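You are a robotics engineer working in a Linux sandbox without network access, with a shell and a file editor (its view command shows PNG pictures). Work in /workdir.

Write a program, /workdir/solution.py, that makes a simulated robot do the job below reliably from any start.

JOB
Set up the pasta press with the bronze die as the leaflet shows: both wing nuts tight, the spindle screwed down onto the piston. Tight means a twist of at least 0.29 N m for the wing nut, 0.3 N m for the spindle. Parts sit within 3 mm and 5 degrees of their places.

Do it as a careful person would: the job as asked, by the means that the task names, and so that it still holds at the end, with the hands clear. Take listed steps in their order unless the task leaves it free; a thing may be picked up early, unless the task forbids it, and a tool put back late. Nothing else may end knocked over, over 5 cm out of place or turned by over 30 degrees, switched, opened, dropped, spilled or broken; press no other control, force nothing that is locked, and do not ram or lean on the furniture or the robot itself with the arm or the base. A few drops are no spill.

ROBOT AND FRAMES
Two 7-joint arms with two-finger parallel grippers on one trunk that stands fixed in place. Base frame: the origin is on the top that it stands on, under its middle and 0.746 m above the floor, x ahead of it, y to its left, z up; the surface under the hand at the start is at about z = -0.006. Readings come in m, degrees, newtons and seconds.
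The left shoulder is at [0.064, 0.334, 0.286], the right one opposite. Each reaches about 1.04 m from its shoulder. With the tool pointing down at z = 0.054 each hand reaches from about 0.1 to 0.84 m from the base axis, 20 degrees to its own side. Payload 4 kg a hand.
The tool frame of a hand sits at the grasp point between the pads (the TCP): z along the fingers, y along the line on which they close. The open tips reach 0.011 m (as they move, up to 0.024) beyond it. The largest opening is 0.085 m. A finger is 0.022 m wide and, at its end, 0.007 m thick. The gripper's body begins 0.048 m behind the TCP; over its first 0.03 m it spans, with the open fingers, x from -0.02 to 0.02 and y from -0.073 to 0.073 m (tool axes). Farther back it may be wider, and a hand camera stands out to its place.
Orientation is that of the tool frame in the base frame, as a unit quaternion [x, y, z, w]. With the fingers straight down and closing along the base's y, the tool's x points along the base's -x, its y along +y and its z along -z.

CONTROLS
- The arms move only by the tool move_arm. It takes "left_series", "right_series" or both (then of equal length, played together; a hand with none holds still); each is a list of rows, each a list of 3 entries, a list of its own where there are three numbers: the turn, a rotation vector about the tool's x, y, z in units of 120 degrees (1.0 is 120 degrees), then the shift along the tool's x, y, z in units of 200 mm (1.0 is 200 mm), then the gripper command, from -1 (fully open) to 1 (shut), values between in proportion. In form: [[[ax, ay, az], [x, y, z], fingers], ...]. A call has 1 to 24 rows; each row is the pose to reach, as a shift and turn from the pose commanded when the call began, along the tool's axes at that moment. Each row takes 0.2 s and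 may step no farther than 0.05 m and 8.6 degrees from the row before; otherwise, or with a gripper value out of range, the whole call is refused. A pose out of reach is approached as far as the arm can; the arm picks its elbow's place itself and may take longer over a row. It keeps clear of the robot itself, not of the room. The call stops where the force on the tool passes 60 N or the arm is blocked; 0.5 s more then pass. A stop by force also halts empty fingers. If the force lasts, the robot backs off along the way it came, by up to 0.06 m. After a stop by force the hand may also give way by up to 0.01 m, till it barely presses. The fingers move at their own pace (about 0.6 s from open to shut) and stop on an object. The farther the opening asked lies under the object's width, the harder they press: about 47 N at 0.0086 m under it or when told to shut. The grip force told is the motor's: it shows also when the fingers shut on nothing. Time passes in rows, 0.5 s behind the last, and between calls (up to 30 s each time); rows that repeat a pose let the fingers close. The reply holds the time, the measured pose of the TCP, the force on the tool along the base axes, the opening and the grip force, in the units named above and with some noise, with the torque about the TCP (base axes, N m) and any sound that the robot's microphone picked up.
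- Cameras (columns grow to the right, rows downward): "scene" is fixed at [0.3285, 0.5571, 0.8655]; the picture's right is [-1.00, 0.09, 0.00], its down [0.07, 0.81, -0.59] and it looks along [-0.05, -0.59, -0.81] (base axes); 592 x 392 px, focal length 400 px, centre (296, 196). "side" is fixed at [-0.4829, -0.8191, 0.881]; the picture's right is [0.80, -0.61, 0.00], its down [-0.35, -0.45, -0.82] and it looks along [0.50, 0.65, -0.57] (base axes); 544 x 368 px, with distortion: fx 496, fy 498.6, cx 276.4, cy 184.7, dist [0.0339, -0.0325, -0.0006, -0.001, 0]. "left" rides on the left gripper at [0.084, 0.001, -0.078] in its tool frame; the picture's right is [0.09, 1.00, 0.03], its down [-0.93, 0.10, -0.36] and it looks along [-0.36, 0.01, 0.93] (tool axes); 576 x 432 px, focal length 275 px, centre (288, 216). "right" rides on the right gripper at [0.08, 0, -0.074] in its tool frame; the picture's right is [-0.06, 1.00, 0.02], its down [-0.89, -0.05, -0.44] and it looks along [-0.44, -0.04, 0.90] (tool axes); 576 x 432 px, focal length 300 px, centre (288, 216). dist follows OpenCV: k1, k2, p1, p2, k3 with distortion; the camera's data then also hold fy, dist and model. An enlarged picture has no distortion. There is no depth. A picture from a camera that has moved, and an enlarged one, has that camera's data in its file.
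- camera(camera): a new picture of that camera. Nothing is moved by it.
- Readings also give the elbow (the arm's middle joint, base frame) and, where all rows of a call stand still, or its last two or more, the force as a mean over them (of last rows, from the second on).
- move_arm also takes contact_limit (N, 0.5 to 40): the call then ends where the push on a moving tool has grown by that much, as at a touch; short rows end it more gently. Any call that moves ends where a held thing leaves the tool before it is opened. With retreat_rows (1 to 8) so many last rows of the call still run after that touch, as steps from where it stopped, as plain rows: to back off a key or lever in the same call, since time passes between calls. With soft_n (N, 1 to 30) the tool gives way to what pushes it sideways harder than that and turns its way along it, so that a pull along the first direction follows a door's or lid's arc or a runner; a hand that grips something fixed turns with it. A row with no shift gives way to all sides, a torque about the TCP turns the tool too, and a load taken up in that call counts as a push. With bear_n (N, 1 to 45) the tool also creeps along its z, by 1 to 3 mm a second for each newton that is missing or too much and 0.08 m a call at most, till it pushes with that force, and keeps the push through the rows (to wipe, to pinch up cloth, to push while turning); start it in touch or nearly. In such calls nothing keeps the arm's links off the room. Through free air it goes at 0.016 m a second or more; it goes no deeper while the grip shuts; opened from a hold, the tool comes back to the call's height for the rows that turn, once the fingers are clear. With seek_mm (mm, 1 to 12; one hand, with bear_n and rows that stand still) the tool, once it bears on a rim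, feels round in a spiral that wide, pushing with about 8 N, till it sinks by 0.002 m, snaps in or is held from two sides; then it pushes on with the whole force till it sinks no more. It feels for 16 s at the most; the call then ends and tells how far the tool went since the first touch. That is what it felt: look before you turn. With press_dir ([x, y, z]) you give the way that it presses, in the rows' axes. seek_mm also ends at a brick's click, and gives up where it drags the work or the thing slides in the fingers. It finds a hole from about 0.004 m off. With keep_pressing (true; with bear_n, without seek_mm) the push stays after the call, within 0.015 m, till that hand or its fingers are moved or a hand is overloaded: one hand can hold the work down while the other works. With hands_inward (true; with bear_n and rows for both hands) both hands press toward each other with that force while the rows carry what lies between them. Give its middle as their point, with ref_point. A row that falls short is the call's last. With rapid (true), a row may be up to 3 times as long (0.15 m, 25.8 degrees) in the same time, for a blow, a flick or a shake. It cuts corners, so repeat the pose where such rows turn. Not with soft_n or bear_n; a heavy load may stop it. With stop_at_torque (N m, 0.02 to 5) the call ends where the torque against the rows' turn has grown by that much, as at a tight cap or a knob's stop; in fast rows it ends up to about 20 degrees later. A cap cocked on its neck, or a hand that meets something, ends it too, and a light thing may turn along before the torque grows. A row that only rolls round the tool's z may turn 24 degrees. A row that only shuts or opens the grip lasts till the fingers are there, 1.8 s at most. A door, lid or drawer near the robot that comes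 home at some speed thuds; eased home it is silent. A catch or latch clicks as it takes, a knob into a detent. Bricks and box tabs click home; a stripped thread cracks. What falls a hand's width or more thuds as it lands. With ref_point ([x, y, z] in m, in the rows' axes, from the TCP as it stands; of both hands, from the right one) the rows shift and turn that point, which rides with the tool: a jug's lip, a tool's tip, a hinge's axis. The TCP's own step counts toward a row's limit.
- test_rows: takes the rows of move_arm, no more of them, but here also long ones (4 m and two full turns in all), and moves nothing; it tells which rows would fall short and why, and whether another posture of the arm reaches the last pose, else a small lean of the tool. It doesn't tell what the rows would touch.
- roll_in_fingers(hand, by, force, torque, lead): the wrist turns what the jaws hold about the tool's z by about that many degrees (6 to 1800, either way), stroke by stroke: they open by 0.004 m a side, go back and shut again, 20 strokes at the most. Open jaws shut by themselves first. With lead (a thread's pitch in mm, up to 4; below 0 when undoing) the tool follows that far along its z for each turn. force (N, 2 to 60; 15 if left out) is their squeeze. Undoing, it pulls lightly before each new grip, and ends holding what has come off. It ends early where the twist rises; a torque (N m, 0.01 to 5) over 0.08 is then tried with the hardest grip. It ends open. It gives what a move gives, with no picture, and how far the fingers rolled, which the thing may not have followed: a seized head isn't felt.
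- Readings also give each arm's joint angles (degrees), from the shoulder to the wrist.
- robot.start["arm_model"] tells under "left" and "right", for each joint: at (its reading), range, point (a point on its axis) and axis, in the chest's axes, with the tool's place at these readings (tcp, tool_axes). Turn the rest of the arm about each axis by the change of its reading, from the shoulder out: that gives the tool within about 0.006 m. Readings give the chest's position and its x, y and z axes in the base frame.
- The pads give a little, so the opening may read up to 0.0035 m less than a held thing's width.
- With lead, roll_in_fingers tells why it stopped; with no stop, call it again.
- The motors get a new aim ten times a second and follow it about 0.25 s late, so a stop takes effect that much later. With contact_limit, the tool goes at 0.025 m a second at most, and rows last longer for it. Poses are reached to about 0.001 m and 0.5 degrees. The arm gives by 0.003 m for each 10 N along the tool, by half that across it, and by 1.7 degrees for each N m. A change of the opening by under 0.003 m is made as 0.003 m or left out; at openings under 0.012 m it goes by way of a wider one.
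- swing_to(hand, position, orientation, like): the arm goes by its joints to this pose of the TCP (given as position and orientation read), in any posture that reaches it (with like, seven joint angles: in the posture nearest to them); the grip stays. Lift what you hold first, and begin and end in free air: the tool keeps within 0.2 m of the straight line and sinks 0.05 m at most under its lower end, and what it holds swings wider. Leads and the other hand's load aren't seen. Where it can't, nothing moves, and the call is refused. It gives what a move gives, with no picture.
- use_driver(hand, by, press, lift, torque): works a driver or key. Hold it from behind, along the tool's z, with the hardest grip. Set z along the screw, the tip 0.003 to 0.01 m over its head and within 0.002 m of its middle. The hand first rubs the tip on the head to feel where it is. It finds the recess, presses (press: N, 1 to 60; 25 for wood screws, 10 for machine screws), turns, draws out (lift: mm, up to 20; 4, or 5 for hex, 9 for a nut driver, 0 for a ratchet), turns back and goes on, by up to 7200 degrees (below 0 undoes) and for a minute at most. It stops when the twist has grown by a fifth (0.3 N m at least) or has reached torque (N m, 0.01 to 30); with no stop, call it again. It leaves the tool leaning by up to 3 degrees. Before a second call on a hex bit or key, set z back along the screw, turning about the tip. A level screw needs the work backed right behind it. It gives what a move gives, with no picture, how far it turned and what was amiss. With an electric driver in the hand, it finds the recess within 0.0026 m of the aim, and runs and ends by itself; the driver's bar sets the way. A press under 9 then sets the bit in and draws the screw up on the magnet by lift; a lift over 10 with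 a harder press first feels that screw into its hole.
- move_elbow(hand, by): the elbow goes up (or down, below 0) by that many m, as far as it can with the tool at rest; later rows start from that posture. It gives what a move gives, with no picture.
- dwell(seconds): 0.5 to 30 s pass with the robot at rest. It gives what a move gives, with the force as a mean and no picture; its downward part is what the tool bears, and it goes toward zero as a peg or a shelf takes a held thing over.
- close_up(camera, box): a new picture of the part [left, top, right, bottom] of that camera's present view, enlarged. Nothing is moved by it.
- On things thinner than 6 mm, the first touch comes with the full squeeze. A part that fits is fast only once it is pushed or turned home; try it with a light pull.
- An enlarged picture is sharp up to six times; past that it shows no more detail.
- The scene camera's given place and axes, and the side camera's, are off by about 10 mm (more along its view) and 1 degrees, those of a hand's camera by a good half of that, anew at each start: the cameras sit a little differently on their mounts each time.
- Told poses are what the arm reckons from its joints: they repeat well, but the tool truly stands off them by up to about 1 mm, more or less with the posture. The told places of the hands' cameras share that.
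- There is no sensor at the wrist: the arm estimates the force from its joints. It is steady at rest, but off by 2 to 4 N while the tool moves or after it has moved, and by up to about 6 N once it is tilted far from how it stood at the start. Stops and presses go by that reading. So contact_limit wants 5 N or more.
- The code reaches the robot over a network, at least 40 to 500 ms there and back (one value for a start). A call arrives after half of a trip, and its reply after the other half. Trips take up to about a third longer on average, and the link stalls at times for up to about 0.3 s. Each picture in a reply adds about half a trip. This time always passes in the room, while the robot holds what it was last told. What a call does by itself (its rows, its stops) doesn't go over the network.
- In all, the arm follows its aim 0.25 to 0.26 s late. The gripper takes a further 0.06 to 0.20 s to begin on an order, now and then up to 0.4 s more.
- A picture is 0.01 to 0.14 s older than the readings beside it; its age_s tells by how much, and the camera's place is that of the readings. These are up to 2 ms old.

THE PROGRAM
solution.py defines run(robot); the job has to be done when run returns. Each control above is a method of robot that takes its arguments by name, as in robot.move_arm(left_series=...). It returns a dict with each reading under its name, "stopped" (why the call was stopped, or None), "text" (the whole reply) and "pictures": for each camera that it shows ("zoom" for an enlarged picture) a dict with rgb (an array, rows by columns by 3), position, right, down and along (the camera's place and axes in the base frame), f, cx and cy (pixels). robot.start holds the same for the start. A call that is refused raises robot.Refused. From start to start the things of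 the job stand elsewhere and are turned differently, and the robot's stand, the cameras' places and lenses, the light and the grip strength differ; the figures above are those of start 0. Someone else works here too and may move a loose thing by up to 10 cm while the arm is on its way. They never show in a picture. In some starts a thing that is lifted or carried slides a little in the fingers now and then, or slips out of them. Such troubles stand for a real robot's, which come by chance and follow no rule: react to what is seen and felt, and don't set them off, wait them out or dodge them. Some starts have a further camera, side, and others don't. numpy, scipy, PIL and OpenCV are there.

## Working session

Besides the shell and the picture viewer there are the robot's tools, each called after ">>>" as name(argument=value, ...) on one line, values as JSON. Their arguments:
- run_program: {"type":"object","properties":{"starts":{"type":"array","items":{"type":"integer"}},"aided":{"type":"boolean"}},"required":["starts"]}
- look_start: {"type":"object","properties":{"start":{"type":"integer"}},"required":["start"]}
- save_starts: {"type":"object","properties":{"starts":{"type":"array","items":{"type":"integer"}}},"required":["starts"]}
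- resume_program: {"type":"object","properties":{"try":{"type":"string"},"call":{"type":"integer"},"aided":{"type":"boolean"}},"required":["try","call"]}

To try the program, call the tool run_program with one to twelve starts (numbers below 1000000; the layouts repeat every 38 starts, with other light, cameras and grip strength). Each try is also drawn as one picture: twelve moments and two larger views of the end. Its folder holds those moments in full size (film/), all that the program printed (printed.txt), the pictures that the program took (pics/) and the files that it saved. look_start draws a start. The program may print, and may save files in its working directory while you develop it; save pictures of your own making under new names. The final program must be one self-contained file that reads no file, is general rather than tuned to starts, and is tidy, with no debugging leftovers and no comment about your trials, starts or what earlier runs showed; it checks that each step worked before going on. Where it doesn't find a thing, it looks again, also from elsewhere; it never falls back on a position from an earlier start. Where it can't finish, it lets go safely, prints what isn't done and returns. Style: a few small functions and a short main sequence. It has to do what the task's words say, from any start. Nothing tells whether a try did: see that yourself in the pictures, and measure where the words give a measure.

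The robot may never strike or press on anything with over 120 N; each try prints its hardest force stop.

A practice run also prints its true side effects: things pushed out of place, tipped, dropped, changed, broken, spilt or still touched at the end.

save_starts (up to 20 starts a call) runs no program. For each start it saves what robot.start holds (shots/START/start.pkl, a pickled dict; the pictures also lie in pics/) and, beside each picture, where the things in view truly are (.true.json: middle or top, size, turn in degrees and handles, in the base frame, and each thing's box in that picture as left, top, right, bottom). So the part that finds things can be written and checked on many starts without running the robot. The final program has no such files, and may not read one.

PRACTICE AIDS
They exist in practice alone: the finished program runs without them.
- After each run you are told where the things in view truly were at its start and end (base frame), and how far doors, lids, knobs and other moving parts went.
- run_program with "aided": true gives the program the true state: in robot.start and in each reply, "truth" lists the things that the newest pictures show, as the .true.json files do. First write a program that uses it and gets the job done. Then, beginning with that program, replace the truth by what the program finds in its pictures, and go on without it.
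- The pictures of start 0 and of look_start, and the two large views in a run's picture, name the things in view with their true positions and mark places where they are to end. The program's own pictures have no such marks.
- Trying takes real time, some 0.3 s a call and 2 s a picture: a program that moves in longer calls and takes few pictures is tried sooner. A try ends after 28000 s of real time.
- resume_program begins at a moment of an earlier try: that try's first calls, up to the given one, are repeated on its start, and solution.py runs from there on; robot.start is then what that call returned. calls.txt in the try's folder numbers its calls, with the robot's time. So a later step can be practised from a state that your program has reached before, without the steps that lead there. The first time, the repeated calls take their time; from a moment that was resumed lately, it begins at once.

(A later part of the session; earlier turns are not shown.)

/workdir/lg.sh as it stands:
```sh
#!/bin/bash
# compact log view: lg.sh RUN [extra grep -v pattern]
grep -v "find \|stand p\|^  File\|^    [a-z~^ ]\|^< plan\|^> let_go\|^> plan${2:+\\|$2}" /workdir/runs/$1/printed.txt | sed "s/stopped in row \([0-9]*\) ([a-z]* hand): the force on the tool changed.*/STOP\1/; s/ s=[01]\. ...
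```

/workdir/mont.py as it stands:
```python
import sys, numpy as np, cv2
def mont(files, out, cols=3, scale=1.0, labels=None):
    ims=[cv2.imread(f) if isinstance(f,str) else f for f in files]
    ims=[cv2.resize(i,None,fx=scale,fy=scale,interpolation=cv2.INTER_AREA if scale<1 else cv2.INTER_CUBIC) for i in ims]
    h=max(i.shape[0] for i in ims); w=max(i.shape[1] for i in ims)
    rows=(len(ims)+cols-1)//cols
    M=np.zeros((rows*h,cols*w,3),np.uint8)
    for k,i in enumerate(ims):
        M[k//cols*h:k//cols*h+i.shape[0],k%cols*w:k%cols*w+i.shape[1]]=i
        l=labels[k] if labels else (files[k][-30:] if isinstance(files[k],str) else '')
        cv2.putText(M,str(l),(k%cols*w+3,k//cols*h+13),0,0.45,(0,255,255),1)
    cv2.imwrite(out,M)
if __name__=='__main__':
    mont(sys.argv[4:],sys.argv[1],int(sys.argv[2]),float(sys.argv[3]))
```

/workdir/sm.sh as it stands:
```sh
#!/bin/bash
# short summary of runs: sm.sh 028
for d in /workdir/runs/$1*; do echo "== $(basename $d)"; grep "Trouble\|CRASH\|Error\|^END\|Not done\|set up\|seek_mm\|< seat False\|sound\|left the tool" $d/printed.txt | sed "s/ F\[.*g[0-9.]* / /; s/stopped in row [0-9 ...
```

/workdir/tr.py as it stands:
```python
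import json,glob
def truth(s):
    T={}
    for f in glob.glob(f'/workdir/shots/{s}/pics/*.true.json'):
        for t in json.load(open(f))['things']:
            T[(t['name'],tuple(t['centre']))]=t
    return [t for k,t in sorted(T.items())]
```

```bash
cd /workdir && cat src/d_arm.py src/e_bench.py
```

```text
# ---------------------------------------------------------------- arms

SHOULDER = np.array([0.06, 0.33, 0.286])
UPPER_ARM, FOREARM, WRIST = 0.4208, 0.3143, 0.3095
FULLY_OPEN = 0.085
TOUCH = 8
PLAY = np.array([0.6 * MM] * 3 + [0.3] * 3)


def finger_reach(opening):
    """How far the fingertips stand out beyond the TCP."""
    return np.sqrt(0.05715 ** 2 - (opening / 2 - 0.0062) ** 2) - 0.0328


@functools.cache
def hand_shape(opening):
    half, tip = opening / 2 / MM, finger_reach(opening) / MM
    solids = [box(20, 44, -90, -48, 5), rod(40, -125, -105, -85), rod(47, *range(-365, -120, 30)),
              box(20, 20, -104, -62, 5, at=(83, 0, 0)), box(25, 45, -155, -120, 5, at=(57, 0, 0)),
              box(12, 18, -102, -62, 3, at=(-45, 0, 0))]
    for s in BOTH:
        solids += [box(11, 3.3, tip - 38, tip, at=(0, s * (half + 3.3), 0)),
                   box(8, 3.3, tip - 42, tip - 6, at=(0, s * (half + 9.6), 0)),
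                   box(18, 17, -60, tip - 40, 3, at=(0, s * (half + 17), 0)),
                   box(18, 12, -100, tip - 58, 3, at=(0, s * (50 + 0.28 * half), 0))]
    return Thing("hand", solids=solids)


def colour_cast(data):
    pixels = data["rgb"].reshape(-1, 3) + 1.0
    return np.median(pixels / pixels.mean(axis=1, keepdims=True), axis=0)


class Arm:
    """One arm with its camera. load is the thing in its fingers, at its pose in the tool frame."""

    def __init__(self, robot, side):
        self.robot, self.side, self.sign = robot, side, 1 if side == "left" else -1
        self.reply, self.grip, self.load = robot.start, FULLY_OPEN, None
        self.shoulder = SHOULDER * [1, self.sign, 1]
        data = robot.start["pictures"][side]
        self.mount, self.focal, self.cast = inv(self.pose) @ told_pose(data), data["f"], colour_cast(data)
        self.camera_error, self.last_aim = np.eye(4), self.pose

    def reading(self, name):
        return np.array(self.reply[f"{self.side}_{name}"])

    @property
    def pose(self):
        return make_pose(self.reading("position"), Rotation.from_quat(self.reading("orientation")))

    @property
    def aim(self):
        """The commanded pose, from which rows count: it lies within the motors' play of the measured one."""
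        return self.pose @ from_vector(np.clip(to_vector(inv(self.pose) @ self.last_aim), -PLAY, PLAY))

    @property
    def opening(self):
        return float(self.reading("gripper_width"))

    @property
    def hand(self):
        return hand_shape(self.opening).at(self.pose)

    @property
    def carried(self):
        return self.load.at(self.pose @ self.load.pose)

    def wrist(self, pose):
        return apply(pose, [0, 0, -WRIST]) - self.shoulder

    def polar(self, pose):
        """A pose as the wrist's heading, reach and height, the tool's lean, and its roll from the heading."""
        x, y, z = self.wrist(pose)
        heading = np.degrees(np.arctan2(y, x))
        relative = turn("xz", 180, -heading) @ pose
        return np.r_[heading, np.hypot(x, y), z, Rotation.from_matrix(relative[:3, :3]).as_euler("XYZ", degrees=True)]

    def roll(self, pose):
        return self.polar(pose)[5]

    def joints_for(self, pose):
        """Roughly the joint angles that reach a pose with the elbow up."""
        heading, reach, height, *_, roll = self.polar(pose)
        cosine = (reach ** 2 + height ** 2 - UPPER_ARM ** 2 - FOREARM ** 2) / (2 * UPPER_ARM * FOREARM)
        bend = np.arccos(np.clip(cosine, -1, 1))
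        lean = np.arctan2(reach, height) - np.arctan2(FOREARM * np.sin(bend), UPPER_ARM + FOREARM * np.cos(bend))
        lean, bend = np.degrees([lean, bend])
        flex = tilt(turn("yz", -lean - bend, -heading) @ pose)
        return np.array([-self.sign * heading, lean, 0, bend, 0, flex, self.sign * roll])

    def reaches(self, pose):
        heading, _, _, bend, _, flex, roll = abs(self.joints_for(pose))
        return heading < 120 and 15 < bend < 142 and flex < 113 and roll < 152 and norm(self.wrist(pose)[:2]) > 0.15

    def arc(self, *stops):
        """Poses that lead from stop to stop round the shoulder and never roll the wrist through its limit."""
        def pose(heading, reach, height, *angles):
            wrist = shift(*self.shoulder) @ turn("z", heading) @ shift(reach, 0, height)
            return wrist @ turn("xxyz", 180, *angles) @ shift(z=WRIST)

        path = []
        for first, last in itertools.pairwise(map(self.polar, stops)):
            samples = [pose(*values) for values in np.linspace(first, last, 21)]
            count = 20 * max(stride(a, b) for a, b in itertools.pairwise(samples))
            path += [pose(*values) for values in np.linspace(first, last, int(count) + 2)[1:]]
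        return path

    def rows(self, poses):
        ways = [to_vector(inv(self.aim) @ pose) for pose in poses]
        for before, way in itertools.pairwise(ways):
            if norm(way[3:] - before[3:]) > 180:
                way[3:] *= 1 - 360 / norm(way[3:])
        fingers = float(np.clip(1 - 2 * self.grip / FULLY_OPEN, -1, 1))
        return {f"{self.side}_series": [[list(way[3:] / 120), list(way[:3] / 0.2), fingers] for way in ways]}

    def can_follow(self, *stops):
        path = self.arc(self.pose, *stops)
        chosen = np.linspace(len(path) - 1, 0, 24).astype(int)[::-1]
        return "short" not in self.robot.test_rows(**self.rows([path[k] for k in chosen]))["text"]

    def run(self, poses, **options):
        """Takes the TCP through the poses, a row for each; gives the reason if it was stopped."""
        while poses:
            poses = line(self.aim, poses[0]) + poses[1:]
            batch, poses = poses[:24], poses[24:]
            self.reply = self.robot.move_arm(**self.rows(batch), **options)
            reason = self.reply["stopped"] or (apart(self.pose, batch[-1]) > 0.05 and "out of reach")
            self.last_aim = self.pose if reason else batch[-1]
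            if reason:
                return reason
        return None

    def go(self, poses, **options):
        """Runs through the poses and makes sure of the last."""
        for way in (poses + poses[-1:], poses[-1:], poses[-1:]):
            if reason := self.run(way, **options):
                raise Trouble(f"the {self.side} arm stopped: {reason}")
            if apart(self.pose, poses[-1]) < 1.1 * MM:
                return
        if apart(self.pose, poses[-1]) > 3 * MM:
            raise Trouble(f"the {self.side} arm fell short")

        self.grip = opening
        self.run([self.aim] * 2)

    def swing(self, pose):
        """Goes to the pose in the posture that joints_for assumes."""
        orientation = Rotation.from_matrix(pose[:3, :3]).as_quat()
        with contextlib.suppress(self.robot.Refused):
            self.reply = self.robot.swing_to(hand=self.side, position=list(pose[:3, 3]), orientation=list(orientation),
                                             like=list(self.joints_for(pose)))
            self.last_aim = self.pose

    def twist(self, angle, step, pivot=shift(), **options):
        """Turns the hand clockwise, a step in each row, about the z axis of a pivot in the tool frame."""
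        angles = np.linspace(0, angle, int(abs(angle) / step) + 2)[1:]
        return self.run([self.aim @ pivot @ turn("z", a) @ inv(pivot) for a in angles], **options)

    def viewpoint(self, target, distance, yaw, pitch):
        """The tool pose that has the target in the middle of the picture."""
        return pointing_down(target, yaw * self.sign, pitch) @ shift(*-apply(self.mount, [0, 0, distance]))

    def look(self, target=None, width=None):
        """A whole picture, or one that is about so wide round a target."""
        if width is None:
            data = self.robot.camera(camera=self.side)["pictures"][self.side]
            self.cast = colour_cast(data)
            return Picture(data, self)
        x, y, depth = apply(inv(self.pose @ self.mount @ self.camera_error), target)
        half = FRAME / 2 * np.clip(width * self.focal / depth / FRAME[0], 1 / 6, 1)
        middle = np.clip(FRAME / 2 + self.focal * np.array([x, y]) / depth, half, FRAME - half)
        reply = self.robot.close_up(camera=self.side, box=np.r_[middle - half, middle + half].tolist())
        return Picture(reply["pictures"]["zoom"], self)


# ---------------------------------------------------------------- the bench

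HALF_ROUND, ALL_ROUND = range(0, 180, 4), range(0, 360, 6)

# The tilts at which a thing may rest, each with the turns that are worth trying.
FACES = {
    "stand": {0: HALF_ROUND},
    "leaflet": {0: range(-24, 25, 2)},
    "block": {0: HALF_ROUND},
    "barrel": {0: [0]},
    "yoke": {0: HALF_ROUND},
    "bronze die": {0: [0]},
    "spindle": {0: HALF_ROUND, 85.5: ALL_ROUND},
    "piston": {0: [0]},
    "steel die": {0: [0]},
    "wing nut": {0: HALF_ROUND},
}

# How well a part's edges must agree with a picture for it to count as seen.
SEEN = {"bronze die": 0.55, "barrel": 0.5, "piston": 0.45, "yoke": 0.5, "wing nut": 0.42, "spindle": 0.35}


def faces(thing, level=0.0):
    """The poses in which a thing may rest at some level, with their turns."""
    poses = []
    for angle, yaws in FACES[thing.name].items():
        points = thing.at(turn("x", angle)).points()
        offset = shift(y=-points[:, 1].mean(), z=-points[:, 2].min()) if angle else shift()
        poses.append((shift(z=level) @ offset @ turn("x", angle), yaws))
    return poses


class Bench:
    """The two arms, and what they have seen of the things on the table."""

    def __init__(self, robot):
        self.arms = [Arm(robot, "left"), Arm(robot, "right")]
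        self.stand = Thing("stand", shift(0.3, -0.1) @ turn("z", 90))
        self.trunk = Thing("trunk", solids=[rod(54, 0, 35, 70), box(74, 27, 70, 107, 5), *(rod(55, *range(0, 700, 50), at=(60, 330 * s, 0)) for s in BOTH)])
        self.fixed, self.built, self.loose = [], [], []

    @property
    def table(self):
        """The table top, with the walls round it."""
        x, y, z = self.stand.pose[:3, 3]
        return Thing("table", shift(x, y, z), solids=[box(900, 900, -50, 0), box(50, 900, 0, 900, at=(440, 0, 0)),
                                                      box(900, 50, 0, 900, at=(0, 680, 0))])

    def others(self, thing=None):
        return [other for other in self.fixed + self.built + self.loose if other is not thing]

    def partner(self, arm):
        return self.arms[arm is self.arms[0]]

    def arms_for(self, point):
        """Both arms, first the one that reaches the point with more ease."""
        return sorted(self.arms, key=lambda arm: abs(norm((point - arm.shoulder)[:2]) - 0.35))

    def obstacles(self, thing=None):
        return [self.table, self.trunk, *self.others(thing)]

    def rest(self, arm):
        return pointing_down([0.38, self.stand.pose[1, 3] + 0.46 * arm.sign, 0.38], 90 * arm.sign)

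    def park(self, arm):
        if apart(arm.pose, self.rest(arm)) > 0.02:
            self.fly(arm, self.rest(arm))
            arm.swing(self.rest(arm))

    def fly(self, arm, goal, opening=FULLY_OPEN):
        """Takes the hand to the goal, just high enough to clear everything; empty fingers go to that opening."""
        def raised(pose, level):
            return shift(z=max(level - pose[2, 3], 0)) @ pose

        def clear(pose):
            return all(gap(body.at(pose @ body.pose), self.obstacles()) > 0.02 for body in bodies)

        arm.grip = arm.grip if arm.load else opening
        bodies = [hand_shape(arm.opening), hand_shape(arm.grip)] + [arm.load] * bool(arm.load)
        for level in np.arange(0.06, 0.42, 0.03):
            stops = raised(arm.pose, level), raised(goal, level)
            if all(map(clear, [stops[0], *arm.arc(*stops)])):
                break
        arm.go(arm.arc(arm.pose, *stops, goal))

    def travel(self, arm, goal, opening=FULLY_OPEN):
        self.park(self.partner(arm))
        self.fly(arm, goal, opening)

    def can_follow(self, arm, *stops):
        self.park(self.partner(arm))
        return arm.can_follow(*stops)

    def view(self, arms, target, distance, yaw, pitch, width=None):
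        """A picture of the target, from as near to the wished direction as one of the arms can get."""
        changes = sorted(itertools.product(range(-180, 180, 20), range(-30, 31, 10)), key=norm)
        for arm, (more_yaw, more_pitch) in itertools.product(arms, changes):
            pose = arm.viewpoint(target, distance, yaw + more_yaw, pitch + more_pitch)
            if arm.reaches(pose) and gap(arm.hand.at(pose), self.obstacles()) > 0.03 and self.can_follow(arm, pose):
                self.travel(arm, pose)
                return arm.look(target, width)
        raise Trouble("there is no way to look")

    def find_stand(self):
        """Finds the stand, which also gives the parts' size, and calibrates both cameras on it."""
        pictures = [self.view(self.arms, [x, 0, 0], 0.5, 0, 20) for x in (0.4, 0.2)]
        _, self.stand = Map(pictures, self.stand.pose[:3, 3], (0.22, 0.45), 0.003).find(self.stand, faces(self.stand))
        self.fixed = [self.stand]
        for arm in self.arms:
            pictures = [p for p in pictures if p.arm is arm]
            for distance, yaw, pitch in [(0.32, 0, 30), (0.34, 20, -20), (0.27, 60, 0), (0.34, 135, -20), (0.3, 150, 20), (0.27, 195, 0), (0.27, 260, 0)]:
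                pictures.append(self.view([arm], self.stand.spot(z=85)[:3, 3], distance, yaw, pitch, 0.26))
            for slack in (0.018, 0.008, 0.004):
                agreement = fit(self.stand, pictures, [0.02, 0.02, 0.01, 0, 0, 5, 0.03] + [0.005] * 3 + [0.6] * 3, slack)
            if agreement < 0.55:
                raise Trouble("the stand was not found")

    def survey(self):
        """A map of the whole table."""
        middle = self.stand.pose[:3, 3]
        pictures = [self.view([arm], middle + [x, y * arm.sign, 0], 0.48, yaw, pitch) for arm in self.arms[::-1]
                    for x, y, yaw, pitch in [(-0.12, 0.1, 0, 25), (0.1, 0.1, 0, 10), (0.12, 0.33, 30, 15), (-0.08, 0.33, 40, 30)]]
        return Map(pictures, middle, (0.36, 0.6), 0.002)

    def take_stock(self):
        table = self.survey()
        sheets = [Thing("leaflet", size=size) for size in np.arange(0.93, 1.15, 0.03)]
        self.fixed = [self.stand, max((table.find(s, faces(s), [self.stand]) for s in sheets), key=lambda f: f[0])[1]]
        for name in ("block", "barrel", "yoke", "bronze die", "spindle", "piston", "steel die"):
            thing = Thing(name, size=self.stand.size)
            self.loose.append(table.find(thing, faces(thing), self.others())[1])

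    def named(self, name):
        return [thing for thing in self.loose if thing.name == name]

    def close_views(self, point, reach):
        """A map of the table round a point."""
        middle = np.r_[point[:2], self.stand.pose[2, 3]]
        pictures = [self.view(self.arms_for(point), middle + [0, 0, 0.02], 0.35, yaw, pitch, 2.7 * reach) for yaw, pitch in [(10, 30), (150, 10)]]
        return Map(pictures, middle, (reach, reach), reach / 110)

    def refit(self, thing, pictures, lean, spins=(0,)):
        """Tells whether a thing is about where it should be; if so, notes its exact pose."""
        guesses = [thing.at(thing.pose @ turn("z", spin)) for spin in spins]
        scores = [fit(guess, pictures, [0.003, 0.003, 0.003, lean, lean, 5], 0.005, self.others(thing)) for guess in guesses]
        if max(scores) < SEEN[thing.name]:
            return False
        thing.pose = guesses[np.argmax(scores)].pose
        return True

    def find_in(self, near, thing):
        """Seeks a thing in a map from close by; if it is there, notes its pose."""
        block, = self.named("block")
        finds = [near.find(thing, [face], self.others(thing)) for face in faces(thing)]
        if thing.name == "wing nut":
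            others = [other for other in self.others(thing) if other is not block]
            finds += [near.find(thing, [face], others) for face in faces(thing, 34 * MM * block.size)]
        score, found = max(finds, key=lambda find: find[0])
        if score < 0.15 or fit(found, near.pictures, [0.003, 0.003, 0.001, 0, 0, 10], 0.003, self.others(thing)) < SEEN[thing.name]:
            return False
        thing.pose = found.pose
        return True

    def locate(self, thing):
        """Finds a thing near where it was last seen, or else anywhere on the table."""
        near = self.close_views(thing.middle(), 0.17)
        if self.find_in(near, thing) or self.refit(thing, near.pictures, 3):
            return
        table, ruled_out = self.survey(), []
        for _ in range(4):
            _, guess = table.find(thing, faces(thing), self.others(thing) + ruled_out)
            if self.find_in(self.close_views(guess.middle(), 0.12), thing):
                return
            ruled_out.append(Thing("ruled out", shift(*guess.middle()), solids=[rod(80, 0, 1)]))
        raise Trouble(f"the {thing.name} was not found")

    def find_nuts(self):
        block, = self.named("block")
        near = self.close_views(block.middle(), 0.12)
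        for _ in BOTH:
            nut = Thing("wing nut", block.pose, block.size)
            if not self.find_in(near, nut):
                self.locate(nut)
            self.loose.append(nut)
```

```bash
cd /workdir && cat src/f_handling.py
```

```text
# ---------------------------------------------------------------- handling

ANY_WAY = range(0, 360, 15)

# Where a part may be held: the level, how far the tips go past it, the width there, the turns of the hand.
HOLDS = {
    "bronze die": [(10, 4, 50, ANY_WAY)],
    "barrel": [(66, 10, 56, ANY_WAY)],
    "piston": [(29, 8, 14, ANY_WAY)],
    "yoke": [(7, 4, 44, (0, 180))],
    "wing nut": [(18, 7, 41, (90, 270))],
    "spindle": [(80, 9, 26, (0, 180)), (38, 1, 15, ANY_WAY)],
}


@dataclass
class Grasp:
    """An arm's TCP in the frame of a part, and the part's width there."""
    arm: Arm
    pose: np.ndarray
    width: float

    @property
    def opening(self):
        return self.width + 0.012

    def room(self, thing_pose, obstacles, opening):
        """The hand's clearance on a part at that pose, and on its way to it and up from it."""
        pose = thing_pose @ self.pose
        way = [p for back in (0.012, 0.045, 0.1) for p in (pose @ shift(z=-back), shift(z=back) @ pose)]
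        if tilt(pose) < 125 or abs(pose[2, 1]) > 0.15 or not all(map(self.arm.reaches, [pose, *way])):
            return 0.0
        least = min(gap(hand_shape(width).at(pose), obstacles) for width in (self.width, opening))
        return 0.0 if least < 0.7 * MM else min(0.015, 8 * least, *(gap(hand_shape(opening).at(p), obstacles) for p in way))

    def merit(self, thing_pose, obstacles, opening):
        """More for room, easy reach and an upright hand; 0 where the grasp is not possible."""
        room, pose = self.room(thing_pose, obstacles, opening), thing_pose @ self.pose
        _, reach, _, _, _, roll = self.arm.polar(pose)
        return (room > 0.004) * (room / 0.004 - abs(reach - 0.42) / 0.15 - abs(roll) / 400 + tilt(pose) / 10)

    def best_goal(self, goals, obstacles):
        """The goal at which this grasp has most merit, or None."""
        merits = [self.merit(goal, obstacles, self.width + 0.008) for goal in goals]
        return goals[np.argmax(merits)] if any(merits) else None


def grasps(arms, thing, holds, leans):
    for (level, bite, width, spins), arm, lean in itertools.product(holds, arms, leans):
        level, bite, width = np.array([level, bite, width]) * MM * thing.size
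        pose = shift(z=level) @ turn("y", 180 + lean) @ shift(z=bite - finger_reach(width))
        for spin in spins:
            grasp = Grasp(arm, turn("z", spin) @ pose, width)
            if gap(hand_shape(width + 0.003).at(grasp.pose), [thing.at(shift())]) > 0.5 * MM:
                yield grasp


def plan(bench, thing, goals, leans):
    """The best grasp that brings the thing to one of the goals, with that goal; or None."""
    obstacles = bench.obstacles(thing)
    options = [(grasp.merit(thing.pose, obstacles, grasp.opening), grasp) for grasp in grasps(bench.arms, thing, HOLDS[thing.name], leans)]
    for merit, grasp in sorted(options, key=lambda option: -option[0]):
        if merit and (goal := grasp.best_goal(goals, obstacles)) is not None:
            if bench.can_follow(grasp.arm, *(shift(z=up) @ pose @ grasp.pose for pose in (thing.pose, goal) for up in (0.1, 0, 0.1))):
                return grasp, goal
    return None


def sight(arm, thing):
    """A close picture of a thing."""
    return arm.look(thing.middle(), 2.7 * norm(thing.points() - thing.middle(), axis=1).max() + 0.03)


def seize(thing, grasp):
    """Goes the last short way to a thing and shuts the fingers on it."""
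    arm = grasp.arm
    arm.go(line(arm.pose, thing.pose @ grasp.pose, 0.004), contact_limit=TOUCH)
    arm.set_grip(grasp.width - 0.01)
    if abs(arm.opening - grasp.width) > 0.004:
        raise Trouble(f"the fingers missed the {thing.name}")
    arm.load = thing.at(inv(arm.pose) @ thing.pose)


def pick(bench, thing, grasp):
    """Comes up to a thing, looking again at each stage, and lifts it."""
    def confirm(slack):
        lean = 5 * (tilt(thing.pose) > 10)
        seen = thing.at(thing.pose)
        if fit(seen, [sight(arm, thing)], [0.005, 0.005, 0.0005, lean, lean, 5], slack, bench.others(thing), shift(*thing.middle())) < SEEN[thing.name]:
            raise Trouble(f"the {thing.name} is no longer where it was")
        thing.pose = seen.pose

    arm = grasp.arm
    bench.travel(arm, thing.pose @ grasp.pose @ shift(z=-0.08))
    confirm(0.008)
    arm.grip = grasp.opening
    arm.go(line(arm.pose, thing.pose @ grasp.pose @ shift(z=-0.03), 0.015))
    confirm(0.003)
    seize(thing, grasp)
    bench.loose.remove(thing)
    arm.go(line(arm.pose, shift(z=0.04) @ arm.pose, 0.012))
    check_load(arm, 0.005)


def check_load(arm, slack):
    """Notes how the load sits in the fingers; tells whether it was seen there."""
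    thing = arm.carried
    pivot = arm.pose @ shift(z=finger_reach(arm.opening) - 0.005)
    if fit(thing, [sight(arm, thing)], [0.003, 0.001, 0.001, 0.5, 3, 2], slack, pivot=pivot) < 0.7 * SEEN[thing.name]:
        return False
    arm.load.pose = inv(arm.pose) @ thing.pose
    return True


def hover(bench, arm, goal):
    """Carries the load to a pose in the air; tells whether it was seen there."""
    bench.travel(arm, shift(z=0.02) @ goal @ inv(arm.load.pose))
    check_load(arm, 0.008)
    arm.go([goal @ inv(arm.load.pose)])
    return check_load(arm, 0.003)


def lower(arm, depth):
    """Sinks gently, or rises, till something holds the load back."""
    arm.run(line(arm.aim, shift(z=-depth) @ arm.aim, 1.3 * MM), contact_limit=TOUCH)


def withdraw(arm):
    arm.load = None
    arm.set_grip(arm.opening + 0.008)
    arm.go(line(arm.pose, arm.pose @ shift(z=-0.03), 0.012))


def let_go(arm):
    thing = arm.carried
    withdraw(arm)
    return thing


def free_spots(bench, thing):
    """Upright poses at the place on the table with the most room round it."""
    spots = np.array(list(itertools.product(np.arange(-0.16, 0.17, 0.01), np.arange(-0.3, 0.31, 0.01), [0]))) + bench.stand.pose[:3, 3]
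    room = np.min([other.distance(spots + [0, 0, 0.005]) for other in bench.obstacles(thing)[1:]], axis=0)
    reach = np.min([abs(norm((spots - arm.shoulder)[:, :2], axis=1) - 0.42) for arm in bench.arms], axis=0)
    spot = spots[np.argmax(np.minimum(room, 0.12) - 0.2 * reach - 0.05 * abs(spots[:, 1] - bench.stand.pose[1, 3]))]
    return [shift(*spot) @ turn("z", spin) for spin in ANY_WAY]


def put_down(bench, arm, goal):
    hover(bench, arm, shift(z=0.005) @ goal)
    lower(arm, 0.015)
    bench.loose.append(let_go(arm))


def recover(bench):
    """Frees both hands: what they still carry is put down on the table."""
    for arm in bench.arms:
        if arm.load and arm.opening - arm.grip > 0.004:
            spots = free_spots(bench, arm.load)
            goal = Grasp(arm, inv(arm.load.pose), arm.opening).best_goal(spots, bench.obstacles())
            put_down(bench, arm, spots[0] if goal is None else goal)
        elif arm.load:
            lost, arm.load = arm.carried, None
            lost.pose[2, 3] = bench.stand.pose[2, 3]
            bench.loose.append(lost)
        elif arm.grip < FULLY_OPEN:
            withdraw(arm)


def take(bench, name, goals):
    """Picks up a part in a grasp that suits one of the goals; gives the arm and that goal.

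    A part that cannot be gripped from straight above is first stood on a free spot.
    """
    for _ in range(2):
        for thing in bench.named(name):
            if move := plan(bench, thing, goals, [0]):
                grasp, goal = move
                pick(bench, thing, grasp)
                return grasp.arm, goal
        if not (move := plan(bench, thing, free_spots(bench, thing), range(-45, 46, 15))):
            break
        grasp, goal = move
        pick(bench, thing, grasp)
        put_down(bench, grasp.arm, goal)
    raise Trouble(f"the {name} cannot be gripped")
```

```bash
cd /workdir && cat src/g_job.py src/dev.py src/x_res.py; cat off.py
```

```text
# ---------------------------------------------------------------- the job

# The level on the stand at which a part comes to rest, how far it dips in on its way there, and its possible turns.
SEATS = {
    "bronze die": (51, 5, ANY_WAY),
    "barrel": (56, 9, ANY_WAY),
    "piston": (108, 24, ANY_WAY),
    "yoke": (132, 22, (0, 180)),
    "wing nut": (152.5, 1, ANY_WAY),
    "spindle": (163, 1, ANY_WAY),
}
ROD_SPACING, YOKE_TOP = 56, 12

# The pitch of each thread, and a hold on the hub, in which the wings or the bar bear on the fingers if it slips.
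THREADS = {"wing nut": (1.5 * MM, (7, 3, 17, (0, 180))), "spindle": (4 * MM, (80, 9, 26, (0, 180)))}
MOST_ROLL = 135

# Twists in N m. The arm's estimate may be 0.3 too high, so TIGHT lies well over what the job asks.
SNUG, TIGHT = 0.4, 0.8


def seat(bench, arm, goal):
    """Brings the load home, or starts it on its thread; if that fails, it is lifted off again."""
    name = arm.load.name
    height = (SEATS[name][1] * bench.stand.size + 4) * MM
    if not hover(bench, arm, shift(z=height) @ goal):
        raise Trouble(f"the {name} has slipped")
    stand = bench.stand.at(bench.stand.pose)
    if fit(stand, [arm.look()], [0.002, 0.002], 0.002, [arm.carried, *bench.built]) > 0.45:
        goal = stand.pose @ inv(bench.stand.pose) @ goal
    arm.go([shift(z=height) @ goal @ inv(arm.load.pose)])
    lower(arm, height + 0.008)
    if arm.carried.pose[2, 3] > goal[2, 3] + 2 * MM:
        arm.run([arm.aim] * 3, bear_n=42 if name == "piston" else 12, seek_mm=4)
    if arm.carried.pose[2, 3] > goal[2, 3] + 3.5 * MM:
        arm.go(line(arm.aim, shift(z=height) @ arm.aim, 0.005))
    elif name in THREADS:
        arm.twist(MOST_ROLL - arm.roll(arm.pose), 8, arm.load.pose @ turn("x", 180), bear_n=5, stop_at_torque=SNUG)
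        lower(arm, -0.008)
    return arm.carried.pose[2, 3] < goal[2, 3] + 3.5 * MM


def both_sides(bench, arm, part):
    return [bench.view([arm], part.middle(), 0.25, yaw, 15, 0.16) for yaw in (180, 0)]


def install(bench, name, side=0):
    """Fetches a part, puts it in its place and looks whether it sits there."""
    level, _, spins = SEATS[name]
    goals = [bench.stand.spot(ROD_SPACING * side, 0, level) @ turn("z", spin) for spin in spins]
    arm, goal = take(bench, name, goals)
    if name in THREADS:
        goal = min(goals, key=lambda goal: (arm.roll(goal @ inv(arm.load.pose)) + MOST_ROLL) % 360)
    if not any(seat(bench, arm, goal) for _ in range(3)):
        raise Trouble(f"the {name} does not go home")
    bench.loose.append(part := let_go(arm))
    if not bench.refit(part, both_sides(bench, arm, part), 3) or apart(part.pose, goal) > 3 * MM or tilt(part.pose) > 4:
        raise Trouble(f"the {name} is not seated")
    bench.built.append(bench.loose.pop())


def gauge(bench, arm, part):
    """Looks how far a threaded part has still to go: all three end level with the yoke's top."""
    yoke = bench.built[3]
    pictures = both_sides(bench, arm, part)
    if not (bench.refit(yoke, pictures, 1) and bench.refit(part, pictures, 0, range(0, 40, 10))):
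        raise Trouble(f"the {part.name} is not on its thread")
    return part.pose[2, 3] - yoke.spot(z=YOKE_TOP)[2, 3]


def wind(bench, arm, part, angle, step, torque):
    """Turns a part down its thread, stroke by stroke; tells whether the twist reached that torque on the way."""
    pitch, hold = THREADS[part.name]
    part.pose = shift(*part.pose[:3, 3]) @ turn("z", to_vector(part.pose)[5])
    for stroke in range(int(angle / 180) + 3):
        grasp = min(grasps([arm], part, [hold], [0]), key=lambda g: (arm.roll(part.pose @ g.pose) + MOST_ROLL) % 360)
        if stroke:
            arm.twist(arm.roll(part.pose @ grasp.pose) - arm.roll(arm.pose), 23)
        else:
            bench.travel(arm, shift(z=0.03) @ part.pose @ grasp.pose, grasp.opening)
        seize(part, grasp)
        roll = arm.roll(arm.pose)
        stopped = arm.twist(min(angle, MOST_ROLL - roll), step, bear_n=5, stop_at_torque=torque)
        reached = "torque" in str(stopped) and "torque" in str(arm.twist(15, 1, stop_at_torque=torque))
        turned = arm.roll(arm.pose) - roll
        part.pose, angle = part.pose @ turn("z", -turned) @ shift(z=-pitch * turned / 360), angle - turned
        withdraw(arm)
        if reached or angle < 10:
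            return reached
    return False


def run_down(bench, index):
    """Screws a part down till it all but touches; one nut tightened alone would cock the yoke."""
    part = bench.built[index]
    arm = bench.arms_for(part.middle())[0]
    for _ in range(5):
        angle = 360 * gauge(bench, arm, part) / THREADS[part.name][0] - 90
        if angle < 60:
            return
        wind(bench, arm, part, angle * (0.75 if angle > 720 else 1), 15, SNUG)
    raise Trouble(f"the {part.name} does not run down its thread")


def tighten(bench, index):
    part = bench.built[index]
    arm = bench.arms_for(part.middle())[0]
    run_down(bench, index)
    if not wind(bench, arm, part, 720, 2, TIGHT) or abs(gauge(bench, arm, part)) > 2.5 * MM:
        raise Trouble(f"the {part.name} does not come tight on its seat")


def find_parts(bench):
    bench.loose.clear()
    for arm in bench.arms:
        arm.swing(bench.rest(arm))
    bench.find_stand()
    bench.take_stock()
    bench.find_nuts()


STEPS = [
    ("find the parts", find_parts),
    ("put in the bronze die", install, "bronze die"),
    ("put on the barrel", install, "barrel"),
    ("push in the piston", install, "piston"),
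    ("put on the yoke", install, "yoke"),
    ("start the first wing nut", install, "wing nut", 1),
    ("run down the first wing nut", run_down, 4),
    ("start the second wing nut", install, "wing nut", -1),
    ("tighten the second wing nut", tighten, 5),
    ("tighten the first wing nut", tighten, 4),
    ("start the spindle", install, "spindle"),
    ("tighten the spindle", tighten, 6),
]


def attempt(robot, bench, step, *arguments):
    """Tries a step several times; after each failure the hands are freed and its parts are sought again."""
    for tries in range(6):
        try:
            if tries:
                recover(bench)
                for thing in bench.loose:
                    if thing.name in arguments:
                        bench.locate(thing)
            step(bench, *arguments)
            return True
        except (Trouble, robot.Refused) as trouble:
            print("Trouble:", trouble)
    return False


def stand_clear(bench):
    recover(bench)
    for arm in bench.arms:
        bench.park(arm)


def run(robot):
    bench = Bench(robot)
    steps = list(STEPS)
    while steps and attempt(robot, bench, *steps[0][1:]):
        steps.pop(0)
    attempt(robot, bench, stand_clear)
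    print("Not done: " + "; ".join(step[0] for step in steps) if steps else "The press is set up.")




# ---- dev hooks
import pickle, time, os
LOG=[]; FITS=[]; T0=time.time()
def V(p):
    v=to_vector(p); yaw=np.degrees(np.arctan2(p[1,0],p[0,0])); return f"[{v[0]*1e3:.1f} {v[1]*1e3:.1f} {v[2]*1e3:.1f} yaw {yaw:.1f} tilt {tilt(p):.1f}]"
_pi=Picture.__init__
def _pinit(self,data,arm):
    _pi(self,data,arm); self.n=len(LOG)
    LOG.append(dict({k:v for k,v in data.items() if k!='rgb'},jpg=cv2.imencode('.png',data['rgb'])[1],side=arm.side,reply={k:v for k,v in arm.reply.items() if k not in('pictures','text','arm_model')},err=arm.camera_error,cast=arm.cast))
Picture.__init__=_pinit
def TT(t): return (t.name,t.pose.copy(),t.size)
_fit=fit
def fit(thing,pictures,freedom,slack,others=(),pivot=None):
    p0=thing.pose; rec=dict(thing=TT(thing),pics=[p.n for p in pictures],freedom=freedom,slack=slack,others=[TT(o) for o in others if o.name in SHAPES],pivot=pivot)
    q=_fit(thing,pictures,freedom,slack,others,pivot); rec.update(out=TT(thing),q=q); FITS.append(rec)
    print(f"   fit#{len(FITS)-1} {thing.name} p{[p.n for p in pictures]} q={q:.2f} {V(thing.pose)} moved {((thing.pose-p0)[:3,3]*1e3).round(1)} s={thing.size:.3f}")
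    return q
_find=Map.find
def _f(self,thing,*a,**k):
    t=time.time(); r=_find(self,thing,*a,**k); print(f"   find {thing.name} {r[0]:.2f} {V(r[1].pose)} {time.time()-t:.1f}s"); return r
Map.find=_f
class Spy:
    def __init__(s,r): s._r=r; s.n=0; s.t=0; s.side='left'
    def __getattr__(s,k):
        f=getattr(s._r,k)
        if k in('start','Refused'): return f
        def g(**kw):
            s.n+=1; r=f(**kw); s.t=r.get('time',s.t)
            opts={a:b for a,b in kw.items() if not a.endswith('series')}
            if k in('move_arm','roll_in_fingers','dwell') and (opts or r['stopped'] or 'sound' in r['text'] or len(kw.get('left_series') or kw.get('right_series'))==1 and 'holds_tight' in [f.name for f in __import__('traceback').extract_stack()]):
                side=kw.get('hand') or ('left' if 'left_series' in kw else 'right' if 'right_series' in kw else s.side); s.side=side
                p=make_pose(r[side+'_position'],Rotation.from_quat(r[side+'_orientation']))
                extra={a:b for a,b in r.items() if not a.startswith(('left','right','chest','text','pictures','time','stopped','truth'))}
                print(f"   c{s.n} t{s.t:.0f} {side[0]} {opts} {V(p)} F{r[side+'_wrist_force']} T{r[side+'_torque']} w{r[side+'_gripper_width']*1e3:.1f} g{r[side+'_grasp_force']}",(r['stopped'] or '')[:90],extra or '')
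            if k=='test_rows' and 'short' in r['text']: print('   ',r['text'])
            return r
        return g
SNAP={}; BENCH=[]
_bi=Bench.__init__
def _binit(self,robot): _bi(self,robot); BENCH.append(self)
Bench.__init__=_binit
def snap():
    b=BENCH[-1]
    SNAP[SPY.n]=dict(fixed=[TT(t) for t in b.fixed],built=[TT(t) for t in b.built],loose=[TT(t) for t in b.loose],arms=[(a.camera_error,a.cast,a.grip,a.load and TT(a.load),a.mount,a.focal) for a in b.arms])
def restore(robot):
    import base64
    S,st=pickle.loads(base64.b64decode(STATE)); SPY.n=CALL
    b=Bench(type('R',(),dict(start=st)))
    b.fixed,b.built,b.loose=([Thing(*t) for t in S[k]] for k in('fixed','built','loose')); b.stand=b.fixed[0]
    for a,(a.camera_error,a.cast,a.grip,l,a.mount,a.focal) in zip(b.arms,S['arms']): a.load=l and Thing(*l); a.robot=robot; a.reply=robot.start
    SPY.start=st
    return b
def _wrap(name):
    f=globals().get(name)
    if not f: return
    def sh(a): return f"{a.name}{V(a.pose)}" if isinstance(a,Thing) else f"grasp {a.arm.side} w{a.width*1e3:.0f} {V(a.pose)}" if type(a).__name__=='Grasp' else V(a) if getattr(a,'shape',0)==(4,4) else ' '.join(map(sh,a)) if isinstance(a,tuple) else f"{a:.5f}" if isinstance(a,float) else str(a) if isinstance(a,(str,int,bool,np.bool_)) or a is None else ''
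    def g(*a,**k):
        print(f"> {name} c{SPY.n} t{SPY.t:.0f} r{time.time()-T0:.0f}",sh(a)); snap(); r=f(*a,**k); snap()
        if r is not None: print(f"< {name}",sh(r))
        return r
    globals()[name]=g
for _n in 'plan pick seat let_go put_down install recover gauge wind run_down tighten'.split(): _wrap(_n)
STEPS=[(s[0],globals()[s[1].__name__],*s[2:]) for s in STEPS]
_run=run
def run(robot):
    global SPY
    SPY=Spy(robot)
    np.set_printoptions(suppress=True,linewidth=200)
    try: _run(SPY)
    except Exception:
        import traceback; print('CRASH',traceback.format_exc())
    finally:
        st=dict(SPY.start); st['pictures']={k:v for k,v in st['pictures'].items() if k in('left','right')}
        pickle.dump(dict(start=st,pics=LOG,fits=FITS,snap=SNAP),open('log.pkl','wb'))
        for t in BENCH[-1].built: print('BUILT',t.name,apply(inv(BENCH[-1].stand.frame),t.pose[:3,3]).round(1),round(tilt(t.pose),1))
        print('END',f"c{SPY.n} t{SPY.t:.0f} r{time.time()-T0:.0f}")
        print(' '*2500)
def run(robot):
    bench=restore(robot); steps=STEPS[FROM:TO]
    while steps and attempt(robot, bench, *steps[0][1:]): steps.pop(0)
    attempt(robot, bench, stand_clear)
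    print([s[0] for s in steps])
"""offline helpers: load a run's log.pkl as Pictures"""
import glob, pickle, types, time, sys
exec(''.join(open(p).read() for p in sorted(glob.glob('/workdir/src/[a-w]_*.py'))))
from tr import truth
from mont import mont
np.set_printoptions(suppress=True,precision=4,linewidth=200)
def V(p):
    v=to_vector(p); yaw=np.degrees(np.arctan2(p[1,0],p[0,0])); return f"[{v[0]*1e3:.1f} {v[1]*1e3:.1f} {v[2]*1e3:.1f} yaw {yaw:.1f} tilt {tilt(p):.1f}]"
def load(run):
    global D
    D=pickle.load(open(f'/workdir/runs/{run}/log.pkl','rb'))
    robot=types.SimpleNamespace(start=D['start'])
    arms={s:Arm(robot,s) for s in('left','right')}; P=[]
    for d in D['pics']:
        a=arms[d['side']]; a.reply=d['reply']; d['rgb']=cv2.imdecode(d['jpg'],1); a.camera_error=d['err']
        if 'cast' in d: a.cast=d['cast']
        elif abs(d['f']-a.focal)<1: px=d['rgb'].reshape(-1,3)+1.; a.cast=np.median(px/px.mean(1,keepdims=True),0)
        P.append(Picture(d,a))
    load.fits=D.get('fits'); load.robot=robot; load.D=D
    return arms,P
def draw(pic,things,k=1,others=(),col=(0,255,0)):
    im=cv2.resize((255*np.clip(pic.image[...,::-1]/255.,0,1)**.7).astype(np.uint8),None,fx=k,fy=k,interpolation=cv2.INTER_CUBIC if k>=1 else cv2.INTER_AREA)
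    for t in things:
        for u,v in (pic.project(t.edges(pic.camera[:3,3],[pic.hand,*others] if t.name!='hand' else [])[:,0])+.5)*k:
            if 0<=u<im.shape[1] and 0<=v<im.shape[0]: im[int(v),int(u)]=col
    return im
def show(run,ks,cols=3,k=.8):
    arms,P=load(run); ims=[]; L=[]
    for i in ks:
        f=load.fits[i]; ims.append(draw(P[f['pics'][-1]],[Thing(*f['out'])],k,[Thing(*o) for o in f['others']])); L.append(f"#{i} {f['q']:.2f}")
    mont(ims,'v/a.png',cols,1,L)
if __name__=='__main__':
    show(sys.argv[1],[int(x) for x in sys.argv[2:]],*((2,1.2) if len(sys.argv)<5 else (3,.8) if len(sys.argv)<12 else (4,.6)))
```

```bash
cd /workdir && ./sm.sh 028; ls runs/028_start0 runs/028_start0/film
```

```text
== 028_start0
Trouble: the wing nut does not run down its thread
Trouble: the spindle is no longer where it was
Trouble: the spindle cannot be gripped
Trouble: the spindle cannot be gripped
Trouble: the spindle cannot be gripped
Trouble: the spindle cannot be gripped
Trouble: the spindle cannot be gripped
Not done: start the spindle; tighten the spindle
END c689 t1505 r1424
6.97 3.67 1.03 0.87 -0.17 6.49 2.89 1.10 1.06 1.03 1.28 0.06 0.73 0.07 0.38 
bronze die [ 0.1 -0.6 50.9] 0.8;barrel [-0.1 -0.3 55.9] 0.2;piston [ 0.3 0.5 108. ] 0.8;yoke [ 0.6 0.1 132.7] 0.3;wing nut [ 56.7 -0.6 145.1] 0.0;wing nut [-55.7 -0.4 145.5] 0.0;
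== 028_start1
Trouble: the bronze die is no longer where it was
   c123 t212 r {} [381.1 -149.5 179.7 yaw 24.7 tilt 179.3] left the tool; the commanded pose is now the 
Trouble: the right arm stopped:  the held thing left the tool; the commanded pose is now the measured one
Trouble: the barrel is no longer where it was
Trouble: the barrel is no longer where it was
Trouble: the barrel is no longer where it was
Trouble: the barrel is no longer where it was
Trouble: the barrel is no longer where it was
Trouble: the barrel is no longer where it was
Not done: put on the barrel; push in the piston; put on the yoke; start the first wing nut; run down the first wing nut; start the second wing nut; ti
END c207 t349 r325

bronze die [ 0.4 -0.2 51.3] 0.1;
== 028_start3
Trouble: the right arm stopped: out of reach
Trouble: the right arm stopped: out of reach
Trouble: the right arm stopped: out of reach
Trouble: the right arm stopped: out of reach
Trouble: the right arm stopped: out of reach
Trouble: the right arm stopped: out of reach
Trouble: the right arm stopped: out of reach
Trouble: the right arm stopped: out of reach
Trouble: the right arm stopped: out of reach
Not done: put in the bronze die; put on the barrel; push in the piston; put on the yoke; start the first wing nut; run down the first wing nut; start 
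END c136 t294 r268


== 028_start4
Trouble: the wing nut was not found
Trouble: the wing nut was not found
Trouble: the wing nut was not found
Trouble: the wing nut was not found
Trouble: the wing nut was not found
Trouble: the wing nut was not found
Not done: find the parts; put in the bronze die; put on the barrel; push in the piston; put on the yoke; start the first wing nut; run down the first 
END c992 t1632 r1379


== 028_start5
   c170 t272 l seek42 [328.9 47.9 151.1 yaw -45.7 tilt 178.4]  it sank and bears again, or is held from two sides; the comm {'the left tool went since
Trouble: the spindle is not seated
   c650 t1250 l {} [329.0 48.5 290.5 yaw -78.8 tilt 178.6] left the tool; the commanded pose is now the  
Trouble: the left arm stopped:  the held thing left the tool; the commanded pose is now the measured one
Trouble: the spindle was not found
Trouble: the spindle was not found
Trouble: the spindle was not found
Trouble: the spindle cannot be gripped
Not done: start the spindle; tighten the spindle
END c885 t1621 r1556
7.50 2.63 0.73 1.09 0.30 7.66 3.47 1.37 0.55 0.19 0.29 -0.22 
bronze die [-0. -0.3 50.4] 0.7;barrel [-1.3 -0.2 56.2] 0.3;piston [ -1.8 0.3 109. ] 0.9;yoke [ -0.1 0.6 129.6] 0.7;wing nut [ 56. 0.8 141.4] 0.0;wing nut [-56.2 0.3 143. ] 0.0;
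== 028_start6
   c122 t206 r seek12 [237.5 75.9 79.3 yaw 48.2 tilt 178.7]  it sank and bears again, or is held from two sides; the com {'the right tool went since t
   c201 t339 r seek42 [237.7 76.1 146.6 yaw 62.3 tilt 179.9]  it sank and bears again, or is held from two sides; the com {'the right tool went since 
Trouble: the yoke cannot be gripped
Trouble: the yoke cannot be gripped
Trouble: the yoke cannot be gripped
Trouble: the yoke cannot be gripped
Trouble: the yoke cannot be gripped
Trouble: the yoke cannot be gripped
Not done: put on the yoke; start the first wing nut; run down the first wing nut; start the second wing nut; tighten the second wing nut; tighten the 
END c244 t394 r388

bronze die [ 0.1 0.5 50.7] 0.3;barrel [-0.2 0.3 56.4] 0.0;piston [ -0.2 0.4 108.4] 0.3;
runs/028_start0:
calls.txt
film
film.png
log.pkl
pics
printed.txt
solution.py

runs/028_start0/film:
00_0s.png
01_38s.png
02_91s.png
03_183s.png
04_257s.png
05_363s.png
06_506s.png
07_694s.png
08_911s.png
09_1122s.png
10_1321s.png
11_1505s.png
```

```bash
cd /workdir && ./lg.sh 028_start1 | sed -n '/install.*barrel/,$p' | head -50
```

```text
> install c154 t257 r252  barrel
> pick c157 t266 r259  barrel[397.9 244.4 -0.7 y0.0 t0.0] grasp left w58 [0.0 -0.0 77.3 y-15.0 t180.0]
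   fit#22 barrel p[43] q=0.38 [400.1 244.8 -0.8 y4.2 t0.0] moved [ 2.1  0.4 -0. ]
Trouble: the barrel is no longer where it was
> recover c160 t270 r262 
   fit#23 barrel p[44, 45] q=0.64 [398.7 244.7 -2.2 y8.6 t0.0] moved [-0.8  0.2 -1.5]
> install c166 t280 r270  barrel
> pick c167 t280 r272  barrel[398.7 244.7 -2.2 y8.6 t0.0] grasp left w58 [0.0 -0.0 77.3 y-30.0 t180.0]
   fit#24 barrel p[46] q=0.44 [398.6 245.6 -2.3 y19.9 t0.0] moved [-0.1  1.  -0.1]
Trouble: the barrel is no longer where it was
> recover c169 t284 r274 
   fit#25 barrel p[47, 48] q=0.64 [398.6 244.8 -2.0 y-34.6 t0.0] moved [ 1.5  0.1 -1.2]
> install c175 t294 r281  barrel
> pick c176 t294 r284  barrel[398.6 244.8 -2.0 y-34.6 t0.0] grasp left w58 [0.0 0.0 77.3 y15.0 t180.0]
   fit#26 barrel p[49] q=0.40 [399.1 245.4 -2.0 y-22.8 t0.0] moved [ 0.4  0.7 -0.1]
Trouble: the barrel is no longer where it was
> recover c178 t298 r285 
   fit#27 barrel p[50, 51] q=0.64 [398.6 244.9 -1.9 y-36.6 t0.0] moved [-0.  -1.4 -1.2]
> install c184 t308 r293  barrel
> pick c185 t308 r295  barrel[398.6 244.9 -1.9 y-36.6 t0.0] grasp left w58 [0.0 0.0 77.3 y30.0 t180.0]
   fit#28 barrel p[52] q=0.41 [399.4 245.2 -2.0 y-26.8 t0.0] moved [ 0.7  0.3 -0.1]
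Trouble: the barrel is no longer where it was
> recover c187 t312 r297 
   fit#29 barrel p[53, 54] q=0.61 [398.6 244.9 -1.8 y7.4 t0.0] moved [-0.  -1.5 -1. ]
> install c193 t323 r305  barrel
> pick c194 t323 r307  barrel[398.6 244.9 -1.8 y7.4 t0.0] grasp left w58 [0.0 -0.0 77.3 y-15.0 t180.0]
   fit#30 barrel p[55] q=0.41 [399.6 245.2 -1.8 y14.9 t0.0] moved [ 1.   0.3 -0.1]
Trouble: the barrel is no longer where it was
> recover c196 t327 r309 
   fit#31 barrel p[56, 57] q=0.63 [398.5 245.1 -2.2 y9.7 t0.0] moved [ 1.4  0.1 -1.4]
> install c202 t337 r316  barrel
> pick c203 t337 r319  barrel[398.5 245.1 -2.2 y9.7 t0.0] grasp left w58 [0.0 -0.0 77.3 y-30.0 t180.0]
   fit#32 barrel p[58] q=0.47 [399.1 245.6 -2.3 y21.1 t0.0] moved [ 0.6  0.6 -0.2]
Trouble: the barrel is no longer where it was
> recover c205 t341 r321 
Not done: put on the barrel; push in the piston; put on the yoke; start the first wing nut; run down the first wing nut; start the second wing nut; tighten the second wing nut; tighten the f
BUILT bronze die [ 0.4 -0.2 51.3] 0.1
END c207 t349 r325
```

```bash
cd /workdir && python3 off.py 028_start1 22 24 23 32
```

```text
(no output)
```

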